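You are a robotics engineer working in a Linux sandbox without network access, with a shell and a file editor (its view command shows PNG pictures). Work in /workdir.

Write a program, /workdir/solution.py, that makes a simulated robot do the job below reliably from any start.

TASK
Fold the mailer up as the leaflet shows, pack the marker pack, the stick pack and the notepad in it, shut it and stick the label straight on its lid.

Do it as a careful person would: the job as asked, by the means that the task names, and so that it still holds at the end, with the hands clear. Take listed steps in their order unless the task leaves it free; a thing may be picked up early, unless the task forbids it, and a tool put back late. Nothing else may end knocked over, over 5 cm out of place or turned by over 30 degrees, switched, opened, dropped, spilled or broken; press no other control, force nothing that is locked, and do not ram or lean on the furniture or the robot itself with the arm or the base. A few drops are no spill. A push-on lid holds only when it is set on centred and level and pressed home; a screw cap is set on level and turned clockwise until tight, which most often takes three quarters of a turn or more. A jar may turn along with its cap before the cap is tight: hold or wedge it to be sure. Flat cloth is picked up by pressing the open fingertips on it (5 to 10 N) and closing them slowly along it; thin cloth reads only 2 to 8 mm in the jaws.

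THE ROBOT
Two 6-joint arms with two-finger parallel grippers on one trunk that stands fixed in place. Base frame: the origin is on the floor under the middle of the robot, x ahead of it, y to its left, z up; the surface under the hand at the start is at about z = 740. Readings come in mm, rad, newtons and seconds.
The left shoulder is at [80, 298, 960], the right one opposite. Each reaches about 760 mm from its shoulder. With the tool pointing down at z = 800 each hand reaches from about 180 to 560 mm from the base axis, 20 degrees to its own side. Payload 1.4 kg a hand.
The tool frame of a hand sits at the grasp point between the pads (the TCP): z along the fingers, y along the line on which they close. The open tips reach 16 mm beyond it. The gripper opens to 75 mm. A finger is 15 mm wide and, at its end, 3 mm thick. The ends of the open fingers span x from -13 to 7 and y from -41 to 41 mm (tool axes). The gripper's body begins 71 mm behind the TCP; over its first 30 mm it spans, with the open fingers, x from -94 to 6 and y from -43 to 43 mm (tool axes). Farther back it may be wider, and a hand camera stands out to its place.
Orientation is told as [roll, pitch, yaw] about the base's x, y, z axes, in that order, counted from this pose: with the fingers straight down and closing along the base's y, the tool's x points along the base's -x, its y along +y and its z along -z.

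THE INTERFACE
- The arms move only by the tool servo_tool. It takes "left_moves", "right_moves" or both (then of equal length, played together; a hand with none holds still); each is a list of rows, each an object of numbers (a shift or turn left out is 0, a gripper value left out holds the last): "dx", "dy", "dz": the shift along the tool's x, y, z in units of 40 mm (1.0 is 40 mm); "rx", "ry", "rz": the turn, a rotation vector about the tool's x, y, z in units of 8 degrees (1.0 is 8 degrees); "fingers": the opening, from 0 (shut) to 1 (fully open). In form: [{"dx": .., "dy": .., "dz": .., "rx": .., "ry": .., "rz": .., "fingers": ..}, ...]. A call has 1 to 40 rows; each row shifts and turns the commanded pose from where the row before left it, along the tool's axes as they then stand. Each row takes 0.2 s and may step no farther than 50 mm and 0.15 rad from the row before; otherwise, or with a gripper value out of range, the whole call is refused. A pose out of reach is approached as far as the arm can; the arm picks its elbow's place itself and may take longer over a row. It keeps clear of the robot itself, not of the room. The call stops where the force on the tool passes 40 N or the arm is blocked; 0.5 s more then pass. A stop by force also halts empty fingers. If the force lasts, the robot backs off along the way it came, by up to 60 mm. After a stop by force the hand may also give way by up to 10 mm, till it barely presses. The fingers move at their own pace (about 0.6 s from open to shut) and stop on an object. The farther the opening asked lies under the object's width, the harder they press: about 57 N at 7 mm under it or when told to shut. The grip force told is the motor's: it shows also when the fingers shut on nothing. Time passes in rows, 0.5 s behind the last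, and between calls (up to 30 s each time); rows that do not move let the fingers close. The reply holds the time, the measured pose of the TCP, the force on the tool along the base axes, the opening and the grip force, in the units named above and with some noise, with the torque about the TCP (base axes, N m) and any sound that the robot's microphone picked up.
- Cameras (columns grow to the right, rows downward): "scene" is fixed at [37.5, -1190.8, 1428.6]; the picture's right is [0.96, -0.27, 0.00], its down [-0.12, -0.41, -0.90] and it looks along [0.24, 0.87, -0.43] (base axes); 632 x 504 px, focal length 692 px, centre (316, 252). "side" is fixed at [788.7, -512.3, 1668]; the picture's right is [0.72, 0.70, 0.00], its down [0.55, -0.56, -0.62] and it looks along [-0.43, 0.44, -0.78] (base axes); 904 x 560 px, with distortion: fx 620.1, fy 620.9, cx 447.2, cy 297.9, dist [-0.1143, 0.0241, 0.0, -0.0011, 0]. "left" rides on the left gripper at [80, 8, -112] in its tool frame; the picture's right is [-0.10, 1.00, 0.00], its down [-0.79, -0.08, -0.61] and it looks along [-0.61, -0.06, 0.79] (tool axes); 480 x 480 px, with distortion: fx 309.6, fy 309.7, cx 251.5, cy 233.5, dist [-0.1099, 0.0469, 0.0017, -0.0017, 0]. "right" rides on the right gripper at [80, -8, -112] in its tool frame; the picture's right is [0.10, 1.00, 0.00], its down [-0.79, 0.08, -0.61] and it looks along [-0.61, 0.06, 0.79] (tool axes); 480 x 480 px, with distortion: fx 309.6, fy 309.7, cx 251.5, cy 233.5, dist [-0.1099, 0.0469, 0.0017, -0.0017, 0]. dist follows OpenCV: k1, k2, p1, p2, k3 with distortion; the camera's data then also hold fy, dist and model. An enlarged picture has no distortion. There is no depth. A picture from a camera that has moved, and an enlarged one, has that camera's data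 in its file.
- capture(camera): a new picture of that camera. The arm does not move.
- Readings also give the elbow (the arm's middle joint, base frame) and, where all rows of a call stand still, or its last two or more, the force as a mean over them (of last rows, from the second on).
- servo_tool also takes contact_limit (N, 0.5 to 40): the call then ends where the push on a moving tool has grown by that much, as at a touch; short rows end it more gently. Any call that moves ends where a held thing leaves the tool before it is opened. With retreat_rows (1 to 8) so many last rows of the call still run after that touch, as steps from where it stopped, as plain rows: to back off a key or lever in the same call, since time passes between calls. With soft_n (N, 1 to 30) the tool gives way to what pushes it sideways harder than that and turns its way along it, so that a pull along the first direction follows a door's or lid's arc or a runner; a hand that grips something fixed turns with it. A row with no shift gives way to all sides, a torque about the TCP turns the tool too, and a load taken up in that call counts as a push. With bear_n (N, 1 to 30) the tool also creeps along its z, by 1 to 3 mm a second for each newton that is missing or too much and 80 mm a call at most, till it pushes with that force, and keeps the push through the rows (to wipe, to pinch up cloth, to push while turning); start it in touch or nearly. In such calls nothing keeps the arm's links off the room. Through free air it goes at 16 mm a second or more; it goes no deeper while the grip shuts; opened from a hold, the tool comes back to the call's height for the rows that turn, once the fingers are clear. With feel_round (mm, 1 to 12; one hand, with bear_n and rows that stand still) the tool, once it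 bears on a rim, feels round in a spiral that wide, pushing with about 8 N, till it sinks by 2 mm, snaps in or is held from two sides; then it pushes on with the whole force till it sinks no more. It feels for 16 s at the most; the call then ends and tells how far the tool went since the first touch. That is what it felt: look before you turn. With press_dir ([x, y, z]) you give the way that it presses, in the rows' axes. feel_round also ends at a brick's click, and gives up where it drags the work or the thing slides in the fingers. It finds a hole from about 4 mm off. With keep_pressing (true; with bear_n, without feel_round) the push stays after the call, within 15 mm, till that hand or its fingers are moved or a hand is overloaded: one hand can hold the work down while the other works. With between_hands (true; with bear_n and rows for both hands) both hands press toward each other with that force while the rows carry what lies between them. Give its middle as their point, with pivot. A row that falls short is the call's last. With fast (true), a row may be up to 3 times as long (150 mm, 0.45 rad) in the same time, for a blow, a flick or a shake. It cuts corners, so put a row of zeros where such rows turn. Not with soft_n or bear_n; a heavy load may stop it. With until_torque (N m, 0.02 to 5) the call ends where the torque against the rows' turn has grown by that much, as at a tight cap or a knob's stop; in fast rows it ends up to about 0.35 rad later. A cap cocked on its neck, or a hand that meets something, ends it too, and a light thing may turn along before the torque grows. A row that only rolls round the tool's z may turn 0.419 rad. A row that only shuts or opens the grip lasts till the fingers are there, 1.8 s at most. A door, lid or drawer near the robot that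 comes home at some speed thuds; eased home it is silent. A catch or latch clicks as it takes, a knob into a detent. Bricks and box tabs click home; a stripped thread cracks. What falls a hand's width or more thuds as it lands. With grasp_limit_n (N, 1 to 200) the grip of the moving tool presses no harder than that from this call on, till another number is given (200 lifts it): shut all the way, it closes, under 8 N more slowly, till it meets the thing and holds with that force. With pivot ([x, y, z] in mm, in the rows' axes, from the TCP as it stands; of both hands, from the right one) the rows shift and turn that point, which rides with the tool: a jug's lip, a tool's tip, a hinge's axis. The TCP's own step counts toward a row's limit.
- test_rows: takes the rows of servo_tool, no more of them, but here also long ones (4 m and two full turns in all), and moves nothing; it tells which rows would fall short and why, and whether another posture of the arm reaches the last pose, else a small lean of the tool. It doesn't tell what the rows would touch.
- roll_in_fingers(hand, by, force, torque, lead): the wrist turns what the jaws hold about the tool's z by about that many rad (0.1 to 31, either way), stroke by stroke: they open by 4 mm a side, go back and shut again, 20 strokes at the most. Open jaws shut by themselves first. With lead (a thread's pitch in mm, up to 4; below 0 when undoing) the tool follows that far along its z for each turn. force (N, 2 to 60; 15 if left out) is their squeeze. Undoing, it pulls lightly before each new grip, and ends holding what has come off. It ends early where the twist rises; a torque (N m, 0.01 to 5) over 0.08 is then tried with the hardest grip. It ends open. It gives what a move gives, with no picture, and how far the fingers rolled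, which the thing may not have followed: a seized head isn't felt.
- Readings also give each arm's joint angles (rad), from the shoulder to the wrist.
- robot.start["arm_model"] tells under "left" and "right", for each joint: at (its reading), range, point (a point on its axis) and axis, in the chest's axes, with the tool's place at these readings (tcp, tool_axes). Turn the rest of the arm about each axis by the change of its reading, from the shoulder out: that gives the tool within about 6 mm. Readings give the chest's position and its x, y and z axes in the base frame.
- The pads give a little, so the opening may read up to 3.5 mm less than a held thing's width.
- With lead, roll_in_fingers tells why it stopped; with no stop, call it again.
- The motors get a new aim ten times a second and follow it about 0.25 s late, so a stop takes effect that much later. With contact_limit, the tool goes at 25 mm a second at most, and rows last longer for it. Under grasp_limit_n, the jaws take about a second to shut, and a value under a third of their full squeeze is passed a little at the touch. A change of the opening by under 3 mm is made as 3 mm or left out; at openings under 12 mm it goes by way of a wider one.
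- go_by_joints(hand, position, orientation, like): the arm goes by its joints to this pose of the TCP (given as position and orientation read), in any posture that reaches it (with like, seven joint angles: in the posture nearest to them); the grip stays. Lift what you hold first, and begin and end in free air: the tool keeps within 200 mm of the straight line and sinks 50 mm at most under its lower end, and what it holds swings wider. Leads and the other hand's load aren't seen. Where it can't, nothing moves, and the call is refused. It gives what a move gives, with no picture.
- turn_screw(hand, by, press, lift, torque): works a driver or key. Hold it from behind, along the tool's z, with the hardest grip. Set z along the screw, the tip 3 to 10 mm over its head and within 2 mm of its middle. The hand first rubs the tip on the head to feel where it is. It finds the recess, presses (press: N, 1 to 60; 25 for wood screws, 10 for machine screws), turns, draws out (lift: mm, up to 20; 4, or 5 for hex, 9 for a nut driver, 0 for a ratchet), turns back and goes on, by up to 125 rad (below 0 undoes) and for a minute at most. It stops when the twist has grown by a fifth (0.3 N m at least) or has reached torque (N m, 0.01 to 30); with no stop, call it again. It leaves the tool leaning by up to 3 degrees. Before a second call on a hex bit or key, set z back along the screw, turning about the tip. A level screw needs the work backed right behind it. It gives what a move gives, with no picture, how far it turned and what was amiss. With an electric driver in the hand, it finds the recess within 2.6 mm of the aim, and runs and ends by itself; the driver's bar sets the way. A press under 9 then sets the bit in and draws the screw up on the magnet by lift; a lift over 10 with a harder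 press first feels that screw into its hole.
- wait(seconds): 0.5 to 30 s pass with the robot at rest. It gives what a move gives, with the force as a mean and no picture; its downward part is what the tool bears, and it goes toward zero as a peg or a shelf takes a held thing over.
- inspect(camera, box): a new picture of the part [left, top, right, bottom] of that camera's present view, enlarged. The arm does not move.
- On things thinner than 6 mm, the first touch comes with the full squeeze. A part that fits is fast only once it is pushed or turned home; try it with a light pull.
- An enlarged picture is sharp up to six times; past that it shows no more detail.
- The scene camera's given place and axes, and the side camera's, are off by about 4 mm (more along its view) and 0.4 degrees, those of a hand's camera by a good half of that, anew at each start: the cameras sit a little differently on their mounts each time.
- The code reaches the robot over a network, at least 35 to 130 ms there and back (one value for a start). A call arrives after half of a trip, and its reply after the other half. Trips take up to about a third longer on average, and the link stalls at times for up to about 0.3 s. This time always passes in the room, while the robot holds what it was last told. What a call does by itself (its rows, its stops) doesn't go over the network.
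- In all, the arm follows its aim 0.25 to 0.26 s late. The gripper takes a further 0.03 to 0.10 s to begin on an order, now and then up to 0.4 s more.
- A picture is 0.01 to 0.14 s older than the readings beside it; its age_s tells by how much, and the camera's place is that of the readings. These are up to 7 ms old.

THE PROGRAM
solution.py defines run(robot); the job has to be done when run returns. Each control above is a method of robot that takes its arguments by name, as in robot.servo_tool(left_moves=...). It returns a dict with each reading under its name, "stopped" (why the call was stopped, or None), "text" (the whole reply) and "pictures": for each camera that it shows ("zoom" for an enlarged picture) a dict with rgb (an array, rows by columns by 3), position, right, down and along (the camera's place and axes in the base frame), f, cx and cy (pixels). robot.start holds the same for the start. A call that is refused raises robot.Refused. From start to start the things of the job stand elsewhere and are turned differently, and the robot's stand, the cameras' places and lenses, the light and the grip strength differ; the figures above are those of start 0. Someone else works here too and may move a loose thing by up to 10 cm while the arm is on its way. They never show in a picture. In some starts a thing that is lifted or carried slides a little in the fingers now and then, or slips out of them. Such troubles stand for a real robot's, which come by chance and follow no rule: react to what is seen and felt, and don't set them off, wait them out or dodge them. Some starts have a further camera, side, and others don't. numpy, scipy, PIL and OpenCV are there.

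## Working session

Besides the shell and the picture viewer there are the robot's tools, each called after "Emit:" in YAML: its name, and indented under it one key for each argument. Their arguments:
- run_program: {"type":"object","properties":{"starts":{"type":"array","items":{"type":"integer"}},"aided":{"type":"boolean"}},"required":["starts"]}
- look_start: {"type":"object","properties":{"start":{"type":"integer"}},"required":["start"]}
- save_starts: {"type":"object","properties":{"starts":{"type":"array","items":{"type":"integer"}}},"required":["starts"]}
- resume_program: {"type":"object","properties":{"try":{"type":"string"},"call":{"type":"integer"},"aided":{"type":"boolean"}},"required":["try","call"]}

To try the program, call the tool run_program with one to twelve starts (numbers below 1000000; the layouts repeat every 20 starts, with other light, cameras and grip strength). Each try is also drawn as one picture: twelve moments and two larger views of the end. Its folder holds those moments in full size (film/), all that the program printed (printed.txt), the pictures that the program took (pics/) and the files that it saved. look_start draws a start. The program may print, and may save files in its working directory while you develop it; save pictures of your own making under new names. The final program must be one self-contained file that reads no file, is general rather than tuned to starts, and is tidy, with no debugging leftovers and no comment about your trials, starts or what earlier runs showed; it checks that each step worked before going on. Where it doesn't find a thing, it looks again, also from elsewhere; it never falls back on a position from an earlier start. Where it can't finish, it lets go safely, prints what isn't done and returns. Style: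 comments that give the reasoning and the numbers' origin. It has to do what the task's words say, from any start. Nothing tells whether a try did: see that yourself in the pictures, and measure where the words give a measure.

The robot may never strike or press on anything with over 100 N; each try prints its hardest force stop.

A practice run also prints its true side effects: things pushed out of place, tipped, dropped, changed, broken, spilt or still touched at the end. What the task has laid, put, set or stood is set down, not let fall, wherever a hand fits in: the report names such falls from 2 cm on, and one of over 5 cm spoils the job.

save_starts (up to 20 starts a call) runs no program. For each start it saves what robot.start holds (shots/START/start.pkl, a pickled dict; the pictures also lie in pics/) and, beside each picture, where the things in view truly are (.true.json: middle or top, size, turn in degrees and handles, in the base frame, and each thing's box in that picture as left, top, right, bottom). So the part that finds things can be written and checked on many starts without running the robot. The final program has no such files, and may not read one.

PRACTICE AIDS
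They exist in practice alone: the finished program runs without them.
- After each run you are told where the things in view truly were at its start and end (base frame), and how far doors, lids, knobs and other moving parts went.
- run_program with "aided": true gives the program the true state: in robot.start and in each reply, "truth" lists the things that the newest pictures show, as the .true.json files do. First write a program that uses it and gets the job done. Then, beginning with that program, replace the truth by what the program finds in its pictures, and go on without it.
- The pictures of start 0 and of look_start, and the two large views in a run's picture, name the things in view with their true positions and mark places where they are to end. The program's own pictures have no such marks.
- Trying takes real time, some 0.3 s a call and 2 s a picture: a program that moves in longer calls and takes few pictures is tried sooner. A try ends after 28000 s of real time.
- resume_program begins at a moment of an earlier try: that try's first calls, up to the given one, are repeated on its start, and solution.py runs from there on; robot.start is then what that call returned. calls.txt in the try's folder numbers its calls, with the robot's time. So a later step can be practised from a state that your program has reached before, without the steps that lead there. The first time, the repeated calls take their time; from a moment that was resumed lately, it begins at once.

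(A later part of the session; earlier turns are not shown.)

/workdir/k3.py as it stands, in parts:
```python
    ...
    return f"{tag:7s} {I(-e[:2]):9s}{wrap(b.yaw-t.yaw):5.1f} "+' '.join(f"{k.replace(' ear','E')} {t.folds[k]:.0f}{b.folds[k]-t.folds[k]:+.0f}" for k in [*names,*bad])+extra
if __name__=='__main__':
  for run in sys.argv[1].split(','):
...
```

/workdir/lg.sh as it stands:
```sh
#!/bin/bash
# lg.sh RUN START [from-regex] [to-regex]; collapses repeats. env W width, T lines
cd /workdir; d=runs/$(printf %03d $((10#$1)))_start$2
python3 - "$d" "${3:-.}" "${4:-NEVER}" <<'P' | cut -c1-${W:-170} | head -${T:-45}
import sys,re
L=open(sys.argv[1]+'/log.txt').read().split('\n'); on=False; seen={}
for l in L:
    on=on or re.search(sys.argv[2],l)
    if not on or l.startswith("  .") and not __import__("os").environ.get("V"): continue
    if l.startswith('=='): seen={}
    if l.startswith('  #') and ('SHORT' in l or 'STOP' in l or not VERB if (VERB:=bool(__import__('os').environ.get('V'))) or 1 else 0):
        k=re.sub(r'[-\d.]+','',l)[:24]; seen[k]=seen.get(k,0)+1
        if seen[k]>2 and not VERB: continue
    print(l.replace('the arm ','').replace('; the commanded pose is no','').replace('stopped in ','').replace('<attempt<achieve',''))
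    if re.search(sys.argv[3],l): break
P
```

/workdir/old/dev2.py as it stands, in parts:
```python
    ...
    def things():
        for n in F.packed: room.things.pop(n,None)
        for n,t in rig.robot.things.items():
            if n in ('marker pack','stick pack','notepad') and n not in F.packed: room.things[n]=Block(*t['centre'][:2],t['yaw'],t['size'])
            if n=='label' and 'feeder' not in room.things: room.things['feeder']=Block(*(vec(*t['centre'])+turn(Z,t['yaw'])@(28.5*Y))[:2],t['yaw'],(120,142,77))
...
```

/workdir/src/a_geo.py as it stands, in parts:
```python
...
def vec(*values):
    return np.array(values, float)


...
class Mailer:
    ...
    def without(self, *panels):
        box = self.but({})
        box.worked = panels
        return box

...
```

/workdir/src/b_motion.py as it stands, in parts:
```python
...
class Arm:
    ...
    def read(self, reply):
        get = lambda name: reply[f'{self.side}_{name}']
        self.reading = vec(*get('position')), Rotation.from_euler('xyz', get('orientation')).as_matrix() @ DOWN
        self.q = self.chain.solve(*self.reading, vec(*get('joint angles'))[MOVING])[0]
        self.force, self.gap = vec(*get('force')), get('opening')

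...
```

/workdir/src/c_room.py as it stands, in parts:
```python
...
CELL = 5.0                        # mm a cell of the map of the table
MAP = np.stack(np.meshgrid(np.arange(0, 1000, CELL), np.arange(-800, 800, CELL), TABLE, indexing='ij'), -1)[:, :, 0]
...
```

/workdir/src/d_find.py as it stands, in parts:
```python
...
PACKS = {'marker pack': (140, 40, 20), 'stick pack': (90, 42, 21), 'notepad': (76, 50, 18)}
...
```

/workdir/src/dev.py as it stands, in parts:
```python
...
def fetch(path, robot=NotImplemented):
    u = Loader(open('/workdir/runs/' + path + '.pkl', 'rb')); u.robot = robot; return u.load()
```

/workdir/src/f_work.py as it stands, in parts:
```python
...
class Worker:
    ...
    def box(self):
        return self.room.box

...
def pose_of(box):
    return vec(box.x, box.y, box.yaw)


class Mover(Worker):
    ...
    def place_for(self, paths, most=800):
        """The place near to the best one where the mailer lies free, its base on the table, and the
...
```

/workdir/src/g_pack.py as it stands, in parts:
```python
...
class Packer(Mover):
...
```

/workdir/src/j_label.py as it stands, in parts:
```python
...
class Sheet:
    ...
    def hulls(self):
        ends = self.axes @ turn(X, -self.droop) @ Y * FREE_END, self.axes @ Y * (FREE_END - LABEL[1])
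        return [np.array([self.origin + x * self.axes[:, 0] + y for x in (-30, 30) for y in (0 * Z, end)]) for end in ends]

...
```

```bash
cd /workdir && cat src/b_motion.py src/c_room.py
```

```text
class Aim:
    """A place for one hand: the tool has the axes `rot`, its fingers are `gap` mm apart, and the
    end of one finger (`finger` = -1 or 1 along the tool's y; 0 is midway between the two) is at
    `at`. The hand pushes with the force `push`, at a point that lies `lever` from that end.
    `box` is the mailer as it will then stand, where the hand has changed it on the way."""

    def __init__(self, at, rot, gap=0.0, finger=0, push=(0, 0, 0), lever=(0, 0, 0), box=None):
        self.at, self.rot, self.gap, self.finger, self.box = np.array(at, float), rot, gap, finger, box
        self.push, self.lever = np.array(push, float), np.array(lever, float)

    def but(self, by=(0, 0, 0), **changes):
        new = Aim(**(vars(self) | changes))
        new.at = new.at + by
        return new

    @property
    def tcp(self):
        return self.at - self.rot @ vec(0, self.finger * max(self.gap, 0) / 2, 16)

    def seen_from(self, finger):
        return self.but(self.rot[:, 1] * (finger - self.finger) * max(self.gap, 0) / 2, finger=finger)

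    def toward(self, goal, share):
        own = self.seen_from(goal.finger)
        mix = lambda a, b: a + share * (b - a)
        rot = own.rot @ turn(share * turn_vector(own.rot.T @ goal.rot))
        return Aim(mix(own.at, goal.at), rot, mix(own.gap, goal.gap), goal.finger, mix(own.push, goal.push),
                   mix(own.lever, goal.lever))


class Arm:
    """One arm: what it was last told, what it reads, and how its readings are off."""

    def __init__(self, start, side):
        self.side, self.chain = side, Chain(start, side)
        self.error, self.true = np.zeros(12), self.chain
        self.load = np.zeros((0, 4))        # spheres of what the jaws carry, in the tool's frame
        self.read(start)
        self.rest()

    def read(self, reply):
        get = lambda name: reply[f'{self.side}_{name}']
        self.reading = vec(*get('position')), Rotation.from_euler('xyz', get('orientation')).as_matrix() @ DOWN
        self.q = self.chain.solve(*self.reading, vec(*get('joint angles'))[MOVING])[0]
        self.force, self.gap = vec(*get('force')), get('opening')

    def rest(self, gap=None):
        """At the start, and after a stop, the command lies where the tool is."""
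        self.told, self.aim = self.reading, self.aim_at(self.q, self.gap if gap is None else gap)
        self.wanted, self.drag, self.unsure = self.q, np.zeros(6), False

    def fall_short(self):
        """Where the robot ends a call short of its aims, the command is left at a pose that can only
        be guessed from the readings."""
        self.wanted, self.aim, self.unsure = self.q, self.aim_at(self.q, self.aim.gap).but(push=self.aim.push, lever=self.aim.lever), True
        self.told = self.command(self.aim)

    def correct(self):
        """Takes up the errors found so far."""
        self.true = self.chain.off_by(self.error)
        self.aim = self.aim_at(self.wanted, self.aim.gap).but(push=self.aim.push, lever=self.aim.lever)

    def aim_at(self, q, gap):
        position, rot = self.true.pose(q)
        return Aim(position + 16 * rot[:, 2], rot, gap)

    def here(self, finger=0):
        return self.aim_at(self.q, self.gap).seen_from(finger)

    def joints_for(self, aim, near=None):
        """Joint angles for an aim and their miss: near the given ones if that reaches it, else
        from a half-bent arm that points at the aim."""
        found = [] if near is None else [self.true.solve(aim.tcp, aim.rot, near)]
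        if not found or found[0][1] > 1:
            way = aim.at - self.true.points[0]
            q = np.r_[np.arctan2(way[1], way[0]) * self.true.axes[0, 2], np.radians([35, 100, 45, 90, 0])]
            found.append(self.true.solve(aim.tcp, aim.rot, q))
        return min(found, key=lambda result: round(result[1] / 3))

    def bulks(self, aims):
        """For each aim what the arm fills, as (true spheres, spheres as read and as told); None
        where the aim is out of reach."""
        q, (low, high) = None, self.chain.limits.T
        for aim in aims:
            q, miss = self.joints_for(aim, q)
            asked = q + self.true.give(q, aim.at + aim.lever, aim.push)
            within = miss < 1 and (asked > low + 0.04).all() and (asked < high - 0.04).all() and self.chain.handy(q)
            yield self.bulk(q, aim.gap, *[asked][:int(aim.push.any())]) if within else None

    def bulk(self, q, gap, *asked):
        return (self.true.spheres(q, gap, self.load),
                np.vstack([self.chain.spheres(own, gap, self.load[:0]) for own in (q, *asked)]))

    def sweep(self, aims=()):
        """All that the arm fills at these aims, or else where it now is."""
        bulks = [bulk for bulk in self.bulks(aims) if bulk] or [self.bulk(self.q, self.gap)]
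        return tuple(np.vstack(part) for part in zip(*bulks))

    def reaches(self, aims):
        return all(self.bulks(aims))

    def between(self, start, goal):
        """Aims up to a goal, at most 30 mm apart. The tool turns as it does when the joints turn
        evenly, so it never passes the end of the wrist's range."""
        q0, q1 = self.joints_for(start)[0], self.joints_for(goal)[0]
        count = int(max(np.abs(q1 - q0).max() / 0.13, np.linalg.norm(goal.tcp - start.tcp) / 30)) + 1
        aims = []
        for share in np.arange(1, count) / count:
            rot = self.true.pose(q0 + share * (q1 - q0))[1]
            aims.append(Aim(start.tcp + share * (goal.tcp - start.tcp) + 16 * rot[:, 2], rot,
                            start.gap + share * (goal.gap - start.gap)))
        return aims + [goal]

    def command(self, aim):
        """The pose to ask for. It lies beyond the aim by what the soft joints give under the push
        and by what friction holds each one back in the way that it is turning."""
        q, _ = self.joints_for(aim, self.wanted)
        self.drag, self.wanted = np.clip(self.drag + 2 * (q - self.wanted), -FRICTION, FRICTION), q
        asked = q + self.drag + self.true.give(q, aim.at + aim.lever, aim.push)
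        return self.chain.pose(np.clip(asked, *self.chain.limits.T))


def _rows_needed(a, b, step, degrees):
    return max(1, int(np.ceil(max(np.linalg.norm(b[0] - a[0]) / step,
                                  np.degrees(np.linalg.norm(turn_vector(a[1].T @ b[1]))) / degrees) - 1e-6)))


class Rig:
    """The robot, moved by aims in the true base frame."""

    def __init__(self, robot):
        self.robot = robot
        self.arms = {side: Arm(robot.start, side) for side in OTHER}
        self.reply, self.clicks = robot.start, 0

    def take(self, reply):
        self.reply = reply
        self.clicks += reply['text'].count('click')
        for arm in self.arms.values():
            arm.read(reply)
        return reply

    def move(self, paths, step=40, degrees=7.5, carrying=False, **options):
        """Leads each hand through its list of aims; lists for both hands are played together.
        step and degrees are the most that an aim advances in a row of 0.2 s."""
        paths = {side: [path] if isinstance(path, Aim) else list(path) for side, path in paths.items()}
        arms = {side: self.arms[side] for side in paths}
        rows, heading_for = {side: [] for side in paths}, []
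        for index in range(max(map(len, paths.values()))):
            goals = {side: path[min(index, len(path) - 1)] for side, path in paths.items()}
            count = max(_rows_needed((arms[side].aim.tcp, arms[side].aim.rot), (goal.tcp, goal.rot), step, degrees)
                        for side, goal in goals.items())
            for share in np.arange(1, count + 1) / count:
                ends = {}
                for side, arm in arms.items():
                    aim = arm.aim.toward(goals[side], share)
                    ends[side] = arm.command(aim), aim.gap
                # A change of push moves the command as well: keep that within a row's limits.
                parts = max(_rows_needed(arms[side].told, pose, max(min(45, 1.3 * step), 10), 8.2)
                            for side, (pose, _) in ends.items())
                for side, (pose, gap) in ends.items():
                    rows[side] += self._rows(arms[side].told, pose, parts, gap)
                    arms[side].told = pose
                heading_for += [index] * parts
            for side, arm in arms.items():
                arm.aim = goals[side]
        for first in range(0, len(next(iter(rows.values()))), 40):
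            self.take(self.robot.servo_tool(**{f'{side}_moves': own[first:first + 40]
                                               for side, own in rows.items()}, **options))
            stop = self.reply['stopped']
            if stop:
                row = re.search(r'row (\d+)', self.reply['text'])
                self.after_stop(paths)
                if carrying or 'left the tool' not in stop or not row:
                    return False
                # Card that glides out of the jaws is no mishap.
                index = heading_for[first + int(row[1]) - 1]
                return self.move({side: path[min(index, len(path) - 1):] for side, path in paths.items()},
                                 step, degrees, **options)
            if 'out of reach' in self.reply['text']:
                self.wait(0.5)
                for arm in arms.values():
                    arm.fall_short()
                return False
        return True

    def after_stop(self, moved):
        """A stop sets the commands of both hands to where they are: an idle one bears down again."""
        idle = {side: arm.aim for side, arm in self.arms.items() if side not in moved and arm.aim.push.any()}
        for arm in self.arms.values():
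            arm.rest(arm.aim.gap)
        if idle:
            self.move(idle, step=15)

    def pin(self, side):
        """Gives a hand in free air an absolute command, the pose that it is at."""
        arm = self.arms[side]
        (position, rot), joints = arm.reading, self.reply[f'{side}_joint angles']
        try:
            self.take(self.robot.go_by_joints(hand=side, position=position.tolist(), like=list(joints),
                                              orientation=Rotation.from_matrix(rot @ DOWN).as_euler('xyz').tolist()))
        except self.robot.Refused:
            return
        arm.rest(arm.aim.gap)
        arm.told = position, rot

    @staticmethod
    def _rows(start, end, count, gap):
        spin = turn_vector(start[1].T @ end[1]) / count
        rows = []
        for i in range(count):
            shift = (start[1] @ turn(spin * i)).T @ (end[0] - start[0]) / count
            values = [*shift / 40, *np.degrees(spin) / 8, np.clip(gap / 75, 0, 1)]
            rows.append(dict(zip(('dx', 'dy', 'dz', 'rx', 'ry', 'rz', 'fingers'), map(float, values))))
        return rows

    def go(self, side, *aims, **options):
        return self.move({side: aims}, **options)

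    def wait(self, seconds):
        if self.take(self.robot.wait(seconds=seconds))['stopped']:
            self.after_stop(())

    def touch(self, side, aim, depth=14, force=6):
        """Lowers the fingers in 2 mm steps from the aim till they bear on something. Returns the
        aim at that height, or None. The force reading holds up to 5 N of joint friction."""
        arm = self.arms[side]
        for down in range(0, depth + 1, 2):
            self.go(side, aim.but(-down * Z), step=15)
            if arm.force[2] > force:
                return aim.but(at=vec(*aim.at[:2], arm.here(aim.finger).at[2] + 0.08 * arm.force[2]))
        return None


# ------------------------------------------------------- finding room to move

CHEST = (130, 370, 870, 930)      # the plate that carries the arms: front, half width, bottom, top; the robot keeps 30 mm off it
CELL = 5.0                        # mm a cell of the map of the table
MAP = np.stack(np.meshgrid(np.arange(0, 1000, CELL), np.arange(-800, 800, CELL), TABLE, indexing='ij'), -1)[:, :, 0]


def tool_axes(closing, pointing):
    z = unit(pointing)
    y = unit(closing - z * (closing @ z))
    return np.column_stack([np.cross(y, z), y, z])


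def leaning(toward, degrees):
    """A direction that points down and leans by so many degrees toward a level one."""
    return sin(degrees) * toward - cos(degrees) * Z


def on_map(values, points):
    cells = np.rint((points[..., :2] - MAP[0, 0, :2]) / CELL).astype(int)
    return values[np.clip(cells[..., 0], 0, len(values) - 1), np.clip(cells[..., 1], 0, values.shape[1] - 1)]


class Room:
    """What stands on the table, and ways for an arm between it."""

    def __init__(self, rig):
        self.rig = rig
        self.box = None
        self.things = {}        # name -> Block
        self.clutter = np.full(MAP.shape[:2], 1000.0)     # how far each cell is from anything else
        self.holding = {}       # side -> the aim at which that hand holds the mailer
        self.tabs = {-1: 0, 1: 0}       # how many have clicked home on each side

    @contextlib.contextmanager
    def without(self, *names):
        """For planning: these things do not count as in the way."""
        things, self.things = self.things, {name: thing for name, thing in self.things.items() if name not in names}
        try:
            yield
        finally:
            self.things = things

    def gap(self, spheres, boxes):
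        """The least distance of an arm from the table, the things and the mailer in each of these
        states. Clutter counts as 300 mm high."""
        gaps, low = [(spheres[:, 2] - spheres[:, 3]).min() - TABLE], spheres[spheres[:, 2] < TABLE + 330]
        if len(low):
            gaps += [min(panel_gaps(low, box).values()) for box in boxes if box]
            gaps += [thing.gap(low) for thing in self.things.values()]
            gaps.append((on_map(self.clutter, low) - low[:, 3]).min() + 10)
        return min(gaps)

    def gaps(self, side, aims, boxes, other, touching):
        """The arm's least gap at each of these aims, the last mm of the fingers aside; -inf out of reach."""
        for aim, bulk in zip(aims, self.rig.arms[side].bulks(aims)):
            if bulk is None:
                yield -np.inf
                continue
            spheres, (x, y, z, r) = bulk[0], np.vstack(bulk).T
            chest = np.linalg.norm(np.maximum(0, [x - CHEST[0], abs(y) - CHEST[1], CHEST[2] - z, z - CHEST[3]]), axis=0) - r
            if touching:
                spheres = spheres[(spheres[:, :3] - aim.at) @ aim.rot[:, 2] < -touching]
            yield min(3 * (chest.min() - 30), self.gap(spheres, [aim.box] if aim.box and touching else boxes),
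                      np.inf if other is None else arms_gap(bulk, other))

    def clearance(self, side, aims, boxes=(), other=None, touching=45, floor=-np.inf):
        """The least of those gaps. The count ends early once it is under the floor."""
        least = np.inf
        for gap in self.gaps(side, aims, boxes, other, touching):
            least = min(least, gap)
            if least <= floor:
                break
        return least

    def best(self, side, plans, boxes=(), other=None, enough=np.inf, **options):
        """Of several lists of aims for one job, the first with enough room or else the one with the most."""
        best = plans[0], -np.inf
        for plan in plans:
            room = self.clearance(side, plan, boxes, other, floor=best[1], **options)
            if room > best[1]:
                best = plan, room
            if room >= enough:
                break
        return best

    def park(self, side, gap=None):
        """A place out to the hand's own side, above all that stands on the table."""
        return Aim((290, 330 if side == 'left' else -330, TABLE + 190), DOWN, self.rig.arms[side].aim.gap if gap is None else gap)

    def make_way(self, side, aims, margin):
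        """Parks the other hand, unless it holds the mailer, if it is near these aims."""
        other = OTHER[side]
        if (other not in self.holding and np.linalg.norm(self.rig.arms[other].aim.at - self.park(other).at) > 10
                and arms_gap(self.rig.arms[side].sweep(aims), self.rig.arms[other].sweep()) < margin):
            self.travel(other, self.park(other), apart=0)

    def way(self, side, goal, margin):
        """Aims through free air to a goal: straight, over the top or by way of the hand's own side,
        whichever comes first with that margin; else the best of these and some chance detours."""
        arm, chance = self.rig.arms[side], np.random.default_rng(0)
        start, park = arm.aim.but(push=0 * Z), self.park(side, goal.gap)
        up = lambda aim, height: aim.but(max(0, TABLE + height - aim.at[2]) * Z)
        front = lambda aim: aim.but(-60 * X + 30 * Z)
        near = lambda aim: aim.but(chance.normal(0, 45, 3) - chance.uniform(0, 90) * aim.rot[:, 2])
        ways = [[], [up(start, 90), up(goal, 90)], [up(start, 150), up(goal, 150)], [front(start), front(goal)],
                [park], [up(start, 130), park, up(goal, 130)], [front(start), park, front(goal)],
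                [up(start, 270), up(goal, 270)], [park, up(goal, 270)], [up(start, 270), park]]
        ways += [[near(start), *[near(park)] * (i % 2), near(goal)] for i in range(40)]
        others, best = self.rig.arms[OTHER[side]].sweep(), (np.inf, None)
        ends = [(aim.at, max(gap, -60) - 2) for aim in (start, goal) for gap in self.gaps(side, [aim], [self.box], others, 0)]
        for way in ways:
            if best[1] is None or arm.reaches(way):
                path, lack = [aim for a, b in zip([start] + way, way + [goal]) for aim in arm.between(a, b)], 0
                for aim, gap in zip(path, self.gaps(side, path, [self.box], others, 0)):
                    # Where an end is tight, the margin is due only as the hand gets away from there.
                    due = min(margin, *[own + max(0, np.linalg.norm(aim.at - at) - 30) / 4 for at, own in ends])
                    lack += np.clip(due - gap, 0, 100) ** 2
                    if lack >= best[0]:
                        break
                else:
                    best = lack, path
                if lack == 0:
                    break
        return best[1]

    def travel(self, side, goal, margin=14, apart=20, **options):
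        """Takes a hand to a goal; if it is held up, once more with a wider margin. The other hand
        makes way if it is not this far apart."""
        arm = self.rig.arms[side]
        arm.correct()
        for more in (0, 20):
            if apart:
                self.make_way(side, arm.between(arm.aim, goal), apart + 2 * more)
            if arm.unsure or np.linalg.norm(arm.told[0] - arm.reading[0]) > 25:
                self.rig.pin(side)
            if self.rig.move({side: self.way(side, goal, margin + more)}, **options):
                return True
        return False
```

```bash
cd /workdir && for s in 24 32 36; do echo "#### $s"; T=30 W=190 ./lg.sh 101 $s "== survey"; done; cat vis.py; cat src/dev.py
```

```text
#### 24
== survey done, call 111, 151s real, cpu 17, clock 175
 #114 notepad seen (233,401,76) err (-1,3,0) z9 t0
  #126 SHORT left hand : row 13 (row 13: would meet the robot's body; short by 2.0 mm and 0.07 rad) travel<carry<set_aside<lay_out {'l': '(-47,6,145,30,88,74)', 'r': '(-7,5,108,70,88,-3)'}
  #127 travel l(13,-270,42) e(7,10,1) F(-3,0,-2) o50    > 
  #128 SHORT left hand : row 1 (row 1: would meet the robot's body; short by 5.0 mm and 0.122 rad) travel<carry<set_aside<lay_out {'l': '(-47,6,146,30,88,74)', 'r': '(-7,5,108,70,88,-3)'}
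  #129 travel l(14,-270,42) e(7,9,1) F(-2,0,-1) o50    > 
 #135 notepad seen (230,418,120) err (-1,1,-2) z9 t0
 #138 notepad seen (229,420,122) err (-2,3,0) z9 t0
!! Broke off: the left hand was held up
 #152 look4 [413,218,-141] e(1,0)+0.3 sh0.93 
 #156 notepad seen (228,421,122) err (-2,4,0) z9 t0
!! Broke off: the left hand was held up
 #171 look4 [413,218,-141] e(1,0)+0.3 sh0.92 
 #175 notepad seen (229,420,122) err (-2,3,0) z9 t0
!! Broke off: the left hand was held up
UNFINISHED lay

#### 32
== survey done, call 110, 147s real, cpu 16, clock 166
!! Broke off: the stick pack is hemmed in
 #118 look4 [433,134,136] e(-1,-1)-0.1 sh0.76 
!! Broke off: the stick pack is hemmed in
 #128 look4 [433,134,136] e(-1,-1)-0.1 sh0.76 
!! Broke off: the stick pack is hemmed in
UNFINISHED lay

#### 36
== survey done, call 110, 149s real, cpu 15, clock 166
 #113 stick pack seen (385,362,132) err (-3,2,4) z10 t0
 #142 stick pack seen (389,415,156) err (0,8,6) z10 t0
!! Broke off: the notepad is hemmed in
 #151 look4 [456,111,-111] e(-2,0)+0.1 sh0.91 
!! Broke off: the notepad is hemmed in
 #161 look4 [456,111,-111] e(-2,1)+0.1 sh0.90 
!! Broke off: the notepad is hemmed in
UNFINISHED lay

import glob,types
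OFFLINE=True
for f in sorted(glob.glob('/workdir/src/[a-c]_*.py'))+['/workdir/src/d_eye.py','/workdir/src/d_find.py']+sorted(glob.glob('/workdir/src/[e-k]_*.py'))+['/workdir/src/dev.py']: exec(compile(open(f).read(),f,'exec'))
def bgr(v,size=480):
    im=v.rgb[:,:,::-1].copy(); im[v.hidden>0,0]=np.minimum(255,im[v.hidden>0,0].astype(int)+60)
    k=size/im.shape[1]; return cv2.resize(im,None,fx=k,fy=k,interpolation=cv2.INTER_AREA if k<1 else cv2.INTER_CUBIC),k
def dots(im,k,pix,col,r=14):
    for p in pix: cv2.circle(im,tuple(int(x*16) for x in (p+.5)*k-.5),r,col,-1,cv2.LINE_AA,4)
def draw(v,thing=None,reach=3,size=480,text=''):
    im,k=bgr(v,size)
    if thing is not None:
        s=Solid(thing); i,l,w,f=v.match(s,reach)[:4]; pix=v.project(s.place(i,l))
        dots(im,k,pix[np.isnan(f)],(0,0,255)); dots(im,k,pix[abs(f)<1.5],(255,255,255)); dots(im,k,pix[abs(f)>=1.5],(255,0,255))
    out=np.zeros((size,size,3),np.uint8); out[:min(size,im.shape[0])]=im[:size]; cv2.putText(out,text,(3,14),0,.5,(0,255,255),1); return out
def sheet(ims,cols,name='v/a.png'):
    ims=ims+[ims[0]*0]*(-len(ims)%cols); cv2.imwrite('/workdir/'+name,np.vstack([np.hstack(ims[i:i+cols]) for i in range(0,len(ims),cols)]))
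def runs(n): return sorted([d.split('/')[-1] for d in glob.glob(f'/workdir/runs/{n:03d}_*')],key=lambda d:int(d.split('start')[1]))
import pickle, os, sys, time, io, traceback
np.set_printoptions(precision=1, suppress=True, linewidth=200)
LOG = open('log.txt', 'w') if not globals().get('OFFLINE') else sys.stdout
def log(*a): print(*a, file=LOG); LOG.flush()
def I(v): return '(' + ','.join(str(int(round(x))) for x in v) + ')'
TRUE = {'front wall': 'front', 'back wall': 'back', 'lid': 'lid', 'tuck flap': 'flap'}
for w, m in (('left', '-'), ('right', '+')):
    TRUE.update({f'{w} front ear': 'front ear' + m, f'{w} back ear': 'back ear' + m, f'{w} outer wall': 'outer' + m,
                 f'{w} wall top': 'top' + m, f'{w} inner wall': 'inner' + m, f'{w} lid wing': 'wing' + m})
class Spy:
    """wraps the robot: counts calls, follows the truth"""
    def __init__(s, robot):
        s.robot = robot; s.n = 0; s.start = robot.start; s.box = Mailer(0, 0, 0); s.Refused = robot.Refused; s.tilt = 0; s.things = {}
        s.note(robot.start)
    def note(s, r):
        for t in r.get('truth') or []:
            n = t['name']; s.things[n] = t
            if n == 'mailer': s.box.x, s.box.y, s.box.yaw, s.tilt = *t['centre'][:2], t['yaw'], t['tilt']
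            elif 'now' in t: s.box.folds[TRUE.get(n[7:], n[7:])] = t['now']
    def state(s, b=None):
        b = b or s.box
        return f"[{b.x:.0f},{b.y:.0f},{b.yaw:.0f}{' t%d' % s.tilt if s.tilt and b is s.box else ''}] " + ' '.join(f"{k.replace(' ear', 'E')}={v:.0f}" for k, v in b.folds.items() if abs(v) > 1 and (abs(v - 90) > 4 or k in ('lid', 'flap', 'wing+', 'wing-') or b.folds['inner+'] + b.folds['inner-'] < 120))
    def __getattr__(s, name):
        if name.startswith('__'): raise AttributeError(name)
        def call(**kw):
            r = getattr(s.robot, name)(**kw); s.n += 1; s.note(r); return r
        return call
class DevRig(Rig):
    verbose = False; prev = {}
    def changes(s):
        b = s.robot.box; now = {'at': (round(b.x), round(b.y), round(b.yaw), s.robot.tilt), **{k: round(v) for k, v in b.folds.items()}}
        t = s.robot.things.get('label')
        if t: now['L'] = I((*t['centre'], t['yaw'], t['tilt'], *t['foot_top_z']))
        out = ' '.join(f"{k.replace(' ear', 'E')}={v}".replace(', ', ',') for k, v in now.items() if s.prev.get(k, 0) != v); s.prev = now
        return out
    def move(s, paths, *a_, **kw):
        last = {side: ([path] if isinstance(path, Aim) else path)[-1] for side, path in paths.items()}
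        miss = max(s.arms[side].joints_for(a)[1] for side, a in last.items())
        ok = super().move(paths, *a_, **kw); b = s.room.box or s.robot.box; r = s.reply
        if s.verbose or not ok or miss > 1 or 'leant' in r['text']:
            g = arms_gap(*[a.sweep() for a in s.arms.values()]); here = {side: s.arms[side].here(a.finger).at for side, a in last.items()}
            txt = ' '.join(f"{side[0]}{I(b.local(here[side]))} e{I((here[side] - a.at) @ b.axes)} F{I(s.arms[side].force @ b.axes)} o{s.arms[side].gap:.0f}" for side, a in last.items())
            log(f"  {'.' if ok and miss <= 1 and 'leant' not in r['text'] and g > -8 else ''}#{s.robot.n} {sys._getframe(1).f_code.co_name if sys._getframe(1).f_code.co_name != 'go' else sys._getframe(2).f_code.co_name}", txt, f'HANDS{g:.0f}' if g < 0 else '', f'IK{miss:.0f}' if miss > 1 else '', s.words()[:90], '>', s.changes())
        return ok
    def take(s, r):
        if r.get('stopped'): log(f'  #{s.robot.n} STOP:', str(r['stopped'])[:100])
        for l in r['text'].split('\n'):
            if 'out of reach' in l: log(f'  #{s.robot.n} SHORT', l.replace('out of reach, approached as far as the arm can', '')[:130], '<'.join(f.name for f in traceback.extract_stack()[-7:-2][::-1] if f.name not in ('move', 'go')), {k[0]: I(np.degrees(a.chain.solve(*a.chain.pose(vec(*r[k + '_joint angles'])[MOVING]), vec(*r[k + '_joint angles'])[MOVING])[0])) for k, a in s.arms.items()})
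        return super().take(r)
    def touch(s, side, aim, *a, **kw):
        v, s.verbose = s.verbose, False; out = super().touch(side, aim, *a, **kw); s.verbose = v
        log(f'  .#{s.robot.n} touch', side, None if out is None else round(out.at[2] - TABLE, 1))
        return out
    def words(s): return ' | '.join(l[:110] for l in s.reply['text'].split('\n') if not l.startswith(('left_', 'right_', 'chest', 'clock', 'left joints', 'right joints', 'stops so far', 'stopped')))
REC = []
class DevEyes(Eyes):
    tag = ''
    def take(s, name, *a, **k):
        v = super().take(name, *a, **k); spy = s.rig.robot
        v.name, v.tag, v.n, v.truth, v.things, v.tilt = name, s.tag, spy.n, spy.box.but({}), dict(spy.things), spy.tilt; REC.append(v)
        return v
    def locate(s, boxes, loose, views):
        spy = s.rig.robot; t = spy.box.but({}); t0 = time.process_time()
        b, share = locate(boxes, loose, views)
        LOOKS.append(dict(tag=s.tag, n=spy.n, box=boxes[0], boxes=boxes, expected={k: boxes[0].folds[k] for k in loose}, views=views, truth=t, tilt=spy.tilt, got=b))
        e = t.local(b.at(0, 0)); bad = [k for k in PANELS if abs(b.folds[k] - t.folds[k]) > 4 and k not in loose]
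        log(f" #{spy.n} look{len(views)} [{t.x:.0f},{t.y:.0f},{t.yaw:.0f}{' t%d' % spy.tilt if spy.tilt else ''}] e{I(e[:2])}{wrap(b.yaw - t.yaw):+.1f} sh{share:.2f} " + ' '.join(f"{k.replace(' ear', 'E')}={t.folds[k]:.0f}{b.folds[k] - t.folds[k]:+.0f}" for k in [*loose, *bad]))
        return b, share
    def track(s, *a):
        try: super().track(*a)
        finally: slim()
    def see_in_tray(s, view, name, lift):
        t = s.rig.robot.things.get(name); b = s.rig.robot.box; view.tag = 'tray ' + name; view.box = s.room.box; f = super().see_in_tray(view, name, lift)
        log(f" #{s.rig.robot.n} {name} in tray", t and f"true {I(b.local(vec(*t['centre'])))} turn {wrap(2 * (t['yaw'] - b.yaw)) / 2:.0f} tilt {t['tilt']}", 'seen', f and f"{I(s.room.box.local(f.at(0, 0))[:2])} {f.yaw - s.room.box.yaw:.0f}")
        return f
    def seek_pack(s, name, *a, **k):
        f = super().seek_pack(name, *a, **k); t = s.rig.robot.things.get(name)
        if not f: log(f' #{s.rig.robot.n} {name} NOT FOUND')
        elif t: log(f" #{s.rig.robot.n} {name} seen {I((f.x, f.y, f.yaw))} err {I((f.x - t['centre'][0], f.y - t['centre'][1], wrap(2 * (f.yaw - t['yaw'])) / 2))} z{t['centre'][2] - 740:.0f} t{t['tilt']}")
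        return f
LOOKS = []
def slim():
    for v in REC:
        if isinstance(v.rgb, np.ndarray):
            vars(v).pop('layers', None); v.maps = {}; v.rgb, v.hidden = Png(v.rgb), Png(v.hidden)
def finish(rig, room, eyes):
    Worker(rig, room, eyes).stand_clear()
    for n in eyes.fixed: eyes.take(n, room.box.at(0, 0, 60), 170)
    spy = rig.robot; t = spy.things['label']; log('LABEL', I(spy.box.local(vec(*t['centre']))), 'turn', wrap(t['yaw'] - spy.box.yaw), 'tilt', t['tilt'], t['foot_top_z'], spy.state())
STEPS = 'survey lay front fe- fe+ be- be+ sf- sf+ walls marker stick notepad w- w+ shut label smooth check end'.split()
def after(name, last=None): return STEPS[STEPS.index(name) + 1:last and STEPS.index(last) + 1]
def drive(robot, steps, source=None):
    t0 = time.time(); spy = Spy(robot)
    if source:
        rig, room, eyes, old = fetch(source, robot); rig.robot = spy; vars(spy).update(n=old.n, box=old.box, things=old.things); spy.note(robot.start)
        if not hasattr(room, 'tabs'): room.tabs = {s: 2 * (room.box.folds[named('top', s)] > 70) for s in HAND}
    else:
        rig = DevRig(spy); room = rig.room = Room(rig); eyes = DevEyes(rig, room)
    rig.verbose = True; globals()['print'] = lambda *a, _p=__builtins__['print'] if isinstance(__builtins__, dict) else __builtins__.print, **k: _p(*a, **k) if k else log('!!', *a)
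    fns = dict(zip(STEPS, [*job(rig, room, eyes).values(), lambda: finish(rig, room, eyes)])); worker = Worker(rig, room, eyes)
    try:
        for name in steps:
            eyes.tag = name if isinstance(name, str) else 'x'
            if not see_through(fns[name] if isinstance(name, str) else lambda: name(rig, room, eyes), worker): log('UNFINISHED', name); break
            log(f'== {eyes.tag} done, call {spy.n}, {time.time() - t0:.0f}s real, cpu {time.process_time():.0f}, clock {rig.reply["clock"]:.0f}')
            slim(); store('cp_' + eyes.tag, (rig, room, eyes, spy), robot)
    except Exception:
        log('CRASH', traceback.format_exc()[-900:])
    finally:
        store('looks', LOOKS, robot); store('rec', [v for v in REC if v.tag != 'survey' and not any(v in l['views'] for l in LOOKS)], robot)
View.__getstate__ = lambda s: {**{k: v for k, v in vars(s).items() if k not in ('layers', 'card_map')}, 'maps': {}}
class Png:
    def __init__(s, a): s.data = cv2.imencode('.png', a)[1].tobytes()
    def __reduce__(s): return Decode, (s.data,)
class Saver(pickle.Pickler):
    def persistent_id(s, o):
        if isinstance(o, type) and globals().get(o.__name__) is o: return o.__name__
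        if o is s.robot or o is getattr(s.robot, 'Refused', s): return '@robot' if o is s.robot else '@refused'
    def reducer_override(s, o):
        if isinstance(o, np.ndarray) and o.dtype == np.uint8 and o.size > 1e5: return Decode, (Png(o).data,)
        return NotImplemented
class Decode:
    def __new__(cls, data): return cv2.imdecode(np.frombuffer(data, np.uint8), -1)
class Loader(pickle.Unpickler):
    def persistent_load(s, n): return s.robot if n == '@robot' else getattr(s.robot, 'Refused', None) if n == '@refused' else globals()[n]
def store(name, obj, robot):
    with open(name + '.pkl', 'wb') as f: p = Saver(f); p.robot = robot; p.dump(obj)
def fetch(path, robot=NotImplemented):
    u = Loader(open('/workdir/runs/' + path + '.pkl', 'rb')); u.robot = robot; return u.load()
```

```bash
cd /workdir && export OMP_NUM_THREADS=1 OPENBLAS_NUM_THREADS=1 && cat > q1.py <<'E'
exec(open('vis.py').read())
def topview(room, extra=()):
    k=2
    im=np.full((*MAP.shape[:2],3),255,np.uint8)
    im[room.green<=0]=(200,200,200); im[room.clutter<=0]=(0,0,160)
    im=cv2.resize(im,None,fx=k,fy=k,interpolation=cv2.INTER_NEAREST)
    P=lambda p: np.int32((np.asarray(p)[...,1::-1]-MAP[0,0,1::-1])/CELL*k)
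    for h in room.box.hulls(): cv2.polylines(im,[cv2.convexHull(P(h))],True,(0,120,200),1)
    for n,t in room.things.items():
        cv2.polylines(im,[cv2.convexHull(P(t.rim))],True,(200,0,0),1); cv2.putText(im,n[:6],tuple(map(int,P(vec(t.x,t.y,0)))),0,.35,(0,0,0),1)
    for b,c in extra:
        for h in (b.hulls() if hasattr(b,'hulls') else [b.rim]): cv2.polylines(im,[cv2.convexHull(P(h))],True,c,1)
    return im[::-1,::-1].copy()
if __name__=='__main__':
  ims=[]
  for s in (24,32,36):
    rig,room,eyes,spy=fetch(f'101_start{s}/cp_survey')
    p=Packer(rig,room,eyes)
    with room.without(*PACKS):
        goal=p.place_for(tray_paths,most=120)
    print(s,pose_of(room.box),pose_of(goal),room.edge,{n:(round(t.x),round(t.y),round(t.yaw)) for n,t in room.things.items()})
    im=topview(room,[(goal,(0,200,0))]); ims.append(im[::1,::1])
  cv2.imwrite('v/a.png',np.vstack([cv2.flip(i,-1)[::-1,::-1] for i in ims]))
E
python3 q1.py
```

```text
24 [ 411.9  217.2 -140.7] [350. 135. -97.] 165.0 {'feeder': (411, -214, 258), 'marker pack': (325, 535, 38), 'stick pack': (455, 468, 121), 'notepad': (235, 398, 75)}
32 [433.7 133.9 135.9] [380.  90. -90.] 165.0 {'feeder': (378, -273, 297), 'marker pack': (471, 455, 98), 'stick pack': (201, 309, 82), 'notepad': (277, 428, 78)}
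36 [ 456.8  112.6 -110.8] [400.  60. -90.] 320.0 {'feeder': (449, -364, 278), 'marker pack': (628, 433, 79), 'stick pack': (384, 361, 128), 'notepad': (678, 265, 147)}
```

View /workdir/v/a.png

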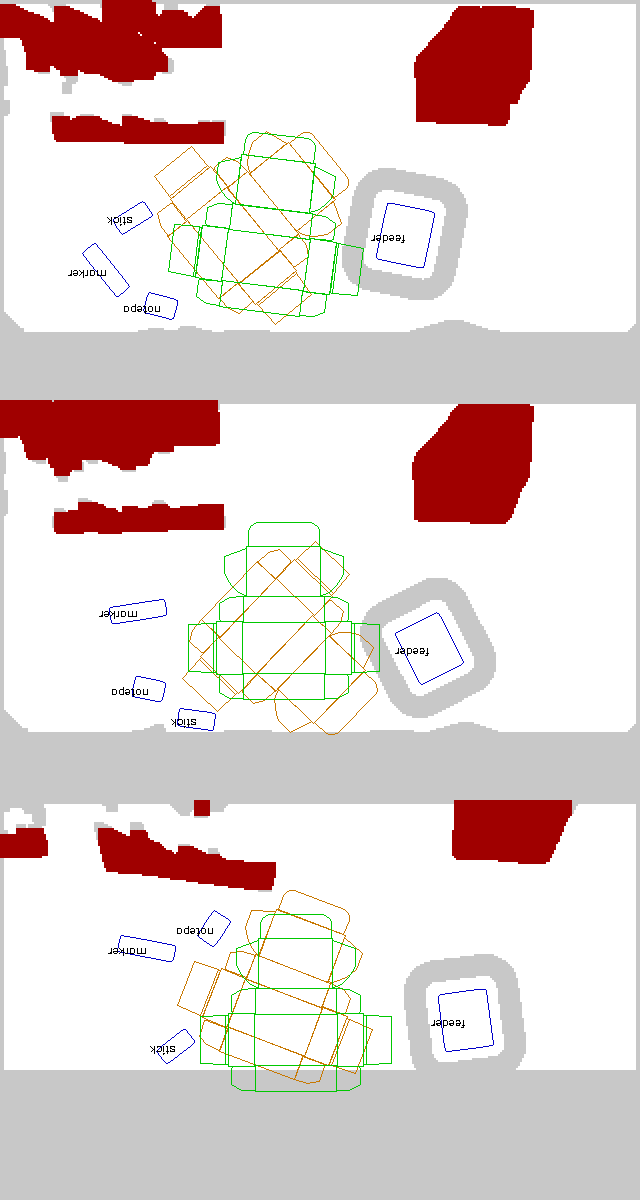

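```bash
cd /workdir && sed -n '/^class Block/,$p' src/a_geo.py
```

```text
class Block:
    """A box-shaped thing; its first size lies along the heading yaw, and its foot `lift` mm above
    the table."""

    def __init__(self, x, y, yaw, size, lift=0.0):
        self.x, self.y, self.yaw, self.size, self.lift = x, y, yaw, vec(*size), lift

    axes, at, local = Mailer.axes, Mailer.at, Mailer.local

    def moved(self, changes):
        return Block(*(getattr(self, name) + changes.get(name, 0) for name in POSE), self.size, self.lift)

    @property
    def outline(self):
        return vec((1, -1), (1, 1), (-1, 1), (-1, -1)) * self.size[:2] / 2

    @property
    def rim(self):
        """Points all round the block's foot."""
        return rim(tuple(map(tuple, self.outline)))[0] @ self.axes.T + self.at(0, 0)

    def hulls(self):
        return [np.array([self.at(*corner, self.lift + z) for corner in self.outline for z in (0, self.size[2])])]

    def flat_gap(self, points):
        """The distance of points from the block, as seen from above."""
        return np.linalg.norm(np.maximum(abs(self.local(points)[..., :2]) - self.size[:2] / 2, 0), axis=-1)

    def gap(self, spheres):
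        beyond = np.abs(self.local(spheres[:, :3]) - (self.lift + self.size[2] / 2) * Z) - self.size / 2
        return (np.linalg.norm(np.maximum(beyond, 0), axis=1) - spheres[:, 3]).min()


# ------------------------------------------------------------------ the arms

MOVING = [0, 1, 3, 4, 5, 6]      # of the seven joints that are read, the third is fixed
# How hard each joint holds its aim (N m/rad), from how far it gives under a known push.
STIFFNESS = vec(300, 330, 300, 15, 13, 7)
# How far friction keeps each joint behind its aim, from the readings after free moves.
FRICTION = np.radians([0.1, 0.28, 0.25, 1.1, 0.9, 0.95])


def _beads(a, b, radius_a, radius_b):
    """Spheres (x, y, z, radius) that fill a tapered rod."""
    a, b = vec(*a, radius_a), vec(*b, radius_b)
    count = int(np.linalg.norm(b[:3] - a[:3]) / max(6, 0.7 * min(radius_a, radius_b))) + 1
    return a + np.arange(count + 1)[:, None] / count * (b - a)


def placed(spheres, position, rot):
    return np.column_stack([spheres[:, :3] @ rot.T + position, spheres[:, 3]])


@functools.cache
def gripper_spheres(gap):
    """The gripper in its tool frame: the body and two triangular blades."""
    parts = [_beads((-82, y, -86), (-6, y, -86), 15, 15) for y in (-30, 0, 30)]
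    for s in (-1, 1):
        y = s * gap / 2
        parts += [_beads((tip, y + 2 * s, 13), (root, y + 13 * s, -68), 3, 13)
                  for tip, root in ((3, -5), (-3, -42), (-4, -80))]
    return np.vstack(parts)


class Chain:
    """Kinematics of one arm, from the model that the robot gives at the start."""

    def __init__(self, start, side):
        model, chest = start['arm_model'][side], vec(*start['chest position'])
        camera = (92, 8 if side == 'left' else -8, -123)
        self.behind = np.vstack([_beads((-14, 0, -135), camera, 8, 8), [[*camera, 20]],     # camera and roll motor
                                 _beads((-44, 0, -120), (-44, 0, -166), 32, 32)])
        self.zero = vec(*model['at'])[MOVING]
        self.limits = np.array(model['range'])[MOVING]
        self.points = np.array(model['point'])[MOVING] + chest
        self.axes = np.array([unit(vec(*model['axis'][i])) for i in MOVING])
        self.tcp = vec(*model['tcp']) + chest
        self.tool = Rotation.from_matrix(np.array(model['tool_axes']).T).as_matrix()
        self.ahead, _, points, axes = self.links(self.solve(vec(350, self.points[0, 1], 860), DOWN, self.zero)[0])
        self.levers = np.cross(axes, self.ahead - points)

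    def off_by(self, error):
        """The arm as it truly is: six offsets of the joints, then a shift and a turn of the whole.
        Straight ahead of the shoulder the place of the tool reads right, whatever the offsets."""
        true, rot = copy.copy(self), turn(error[9:])
        shift = self.ahead + error[6:9] - error[:6] @ self.levers
        true.points, true.tcp = ((points - self.ahead) @ rot.T + shift for points in (self.points, self.tcp))
        true.zero, true.axes, true.tool = self.zero - error[:6], self.axes @ rot.T, rot @ self.tool
        return true

    def links(self, q):
        rot, shift, points, axes = np.eye(3), np.zeros(3), [], []
        for point, axis, angle in zip(self.points, self.axes, q - self.zero):
            points.append(rot @ point + shift)
            axes.append(rot @ axis)
            own = turn(axis * angle)
            rot, shift = rot @ own, shift + rot @ (point - own @ point)
        return rot @ self.tcp + shift, rot @ self.tool, np.array(points), np.array(axes)

    def pose(self, q):
        return self.links(q)[:2]

    def solve(self, position, rotation, q):
        """Joint angles near q for a pose, and the miss in mm (a radian counts as 200 mm)."""
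        for _ in range(60):
            p, rot, points, axes = self.links(q)
            error = np.r_[position - p, 200 * cv2.Rodrigues(rotation @ rot.T)[0].ravel()]
            if np.abs(error).max() < 0.02:
                break
            jac = np.r_[np.cross(axes, p - points).T, 200 * axes.T]
            step = np.linalg.solve(jac.T @ jac + 25 * np.eye(6), jac.T @ error)
            q = np.clip(q + step * min(1, 0.4 / np.abs(step).max()), *self.limits.T)
        return q, np.linalg.norm(error)

    def give(self, q, point, force):
        """How far the joints give when the tool pushes with this force at this point."""
        _, _, points, axes = self.links(q)
        return np.cross(axes, point - points) @ force / 1000 / STIFFNESS

    def handy(self, q):
        """Whether the arm is neither folded up so far that its camera meets the upper arm, nor near full
        stretch (the elbow at 14 degrees), where it locks and reads forces wrongly."""
        p, rot, points, _ = self.links(q)
        return q[2] > np.radians(30) and sphere_gap(placed(self.behind, p, rot), _beads(points[1], points[2], 45, 38)) > 0

    def spheres(self, q, gap, load):
        """The whole arm as spheres: load, gripper, roll motor, wrist motor and bracket, forearm, elbow."""
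        p, rot, points, axes = self.links(q)
        hand = placed(np.vstack([load, gripper_spheres(5 * int(np.ceil(max(gap, 0) / 5))), self.behind]), p, rot)
        wrist = p + rot @ vec(-44, 0, -166)
        outward = unit(points[4] - wrist)
        # The forearm is cranked: it starts 60 mm beside the elbow and is 245 mm long.
        crank = points[3] + turn(axes[2], 13.8) @ unit(points[2] - points[3]) * 245
        return np.vstack([hand, _beads(wrist, wrist + 55 * outward, 35, 42), _beads(wrist + 35 * outward, points[3], 36, 45),
                          _beads(points[3], (points[3] + crank) / 2, 38, 42), _beads((points[3] + crank) / 2, crank, 42, 70),
                          _beads(points[2], (points[1] + points[2]) / 2, 68, 38)])


def sphere_gap(a, b):
    return (cdist(a[:, :3], b[:, :3]) - a[:, None, 3] - b[None, :, 3]).min()


def arms_gap(a, b):
    """The gap between two arms, each given as (true spheres, spheres as read). The robot stops a
    move that would bring the latter within some 15 mm of each other."""
    return min(sphere_gap(a[0], b[0]), sphere_gap(a[1], b[1]) - 15)


def outline_distance(points, outline):
    """Distance of 2-D points from a convex outline; 0 inside it."""
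    a = np.array(outline, float)
    edge = np.roll(a, -1, 0) - a
    rel = points[:, None] - a
    along = np.clip((rel * edge).sum(2) / (edge * edge).sum(1), 0, 1)
    side = edge[:, 0] * rel[..., 1] - edge[:, 1] * rel[..., 0]
    outside = (side > 0).any(1) & (side < 0).any(1)
    return np.linalg.norm(rel - along[..., None] * edge, axis=2).min(1) * outside


def panel_gaps(spheres, mailer):
    gaps = {}
    for name, (rot, shift) in mailer.frames().items():
        if name in mailer.worked:
            continue
        local = (spheres[:, :3] - shift) @ rot
        gaps[name] = (np.hypot(outline_distance(local[:, :2], PANELS[name][3]), local[:, 2])
                      - spheres[:, 3] - CARD / 2).min()
    return gaps
```

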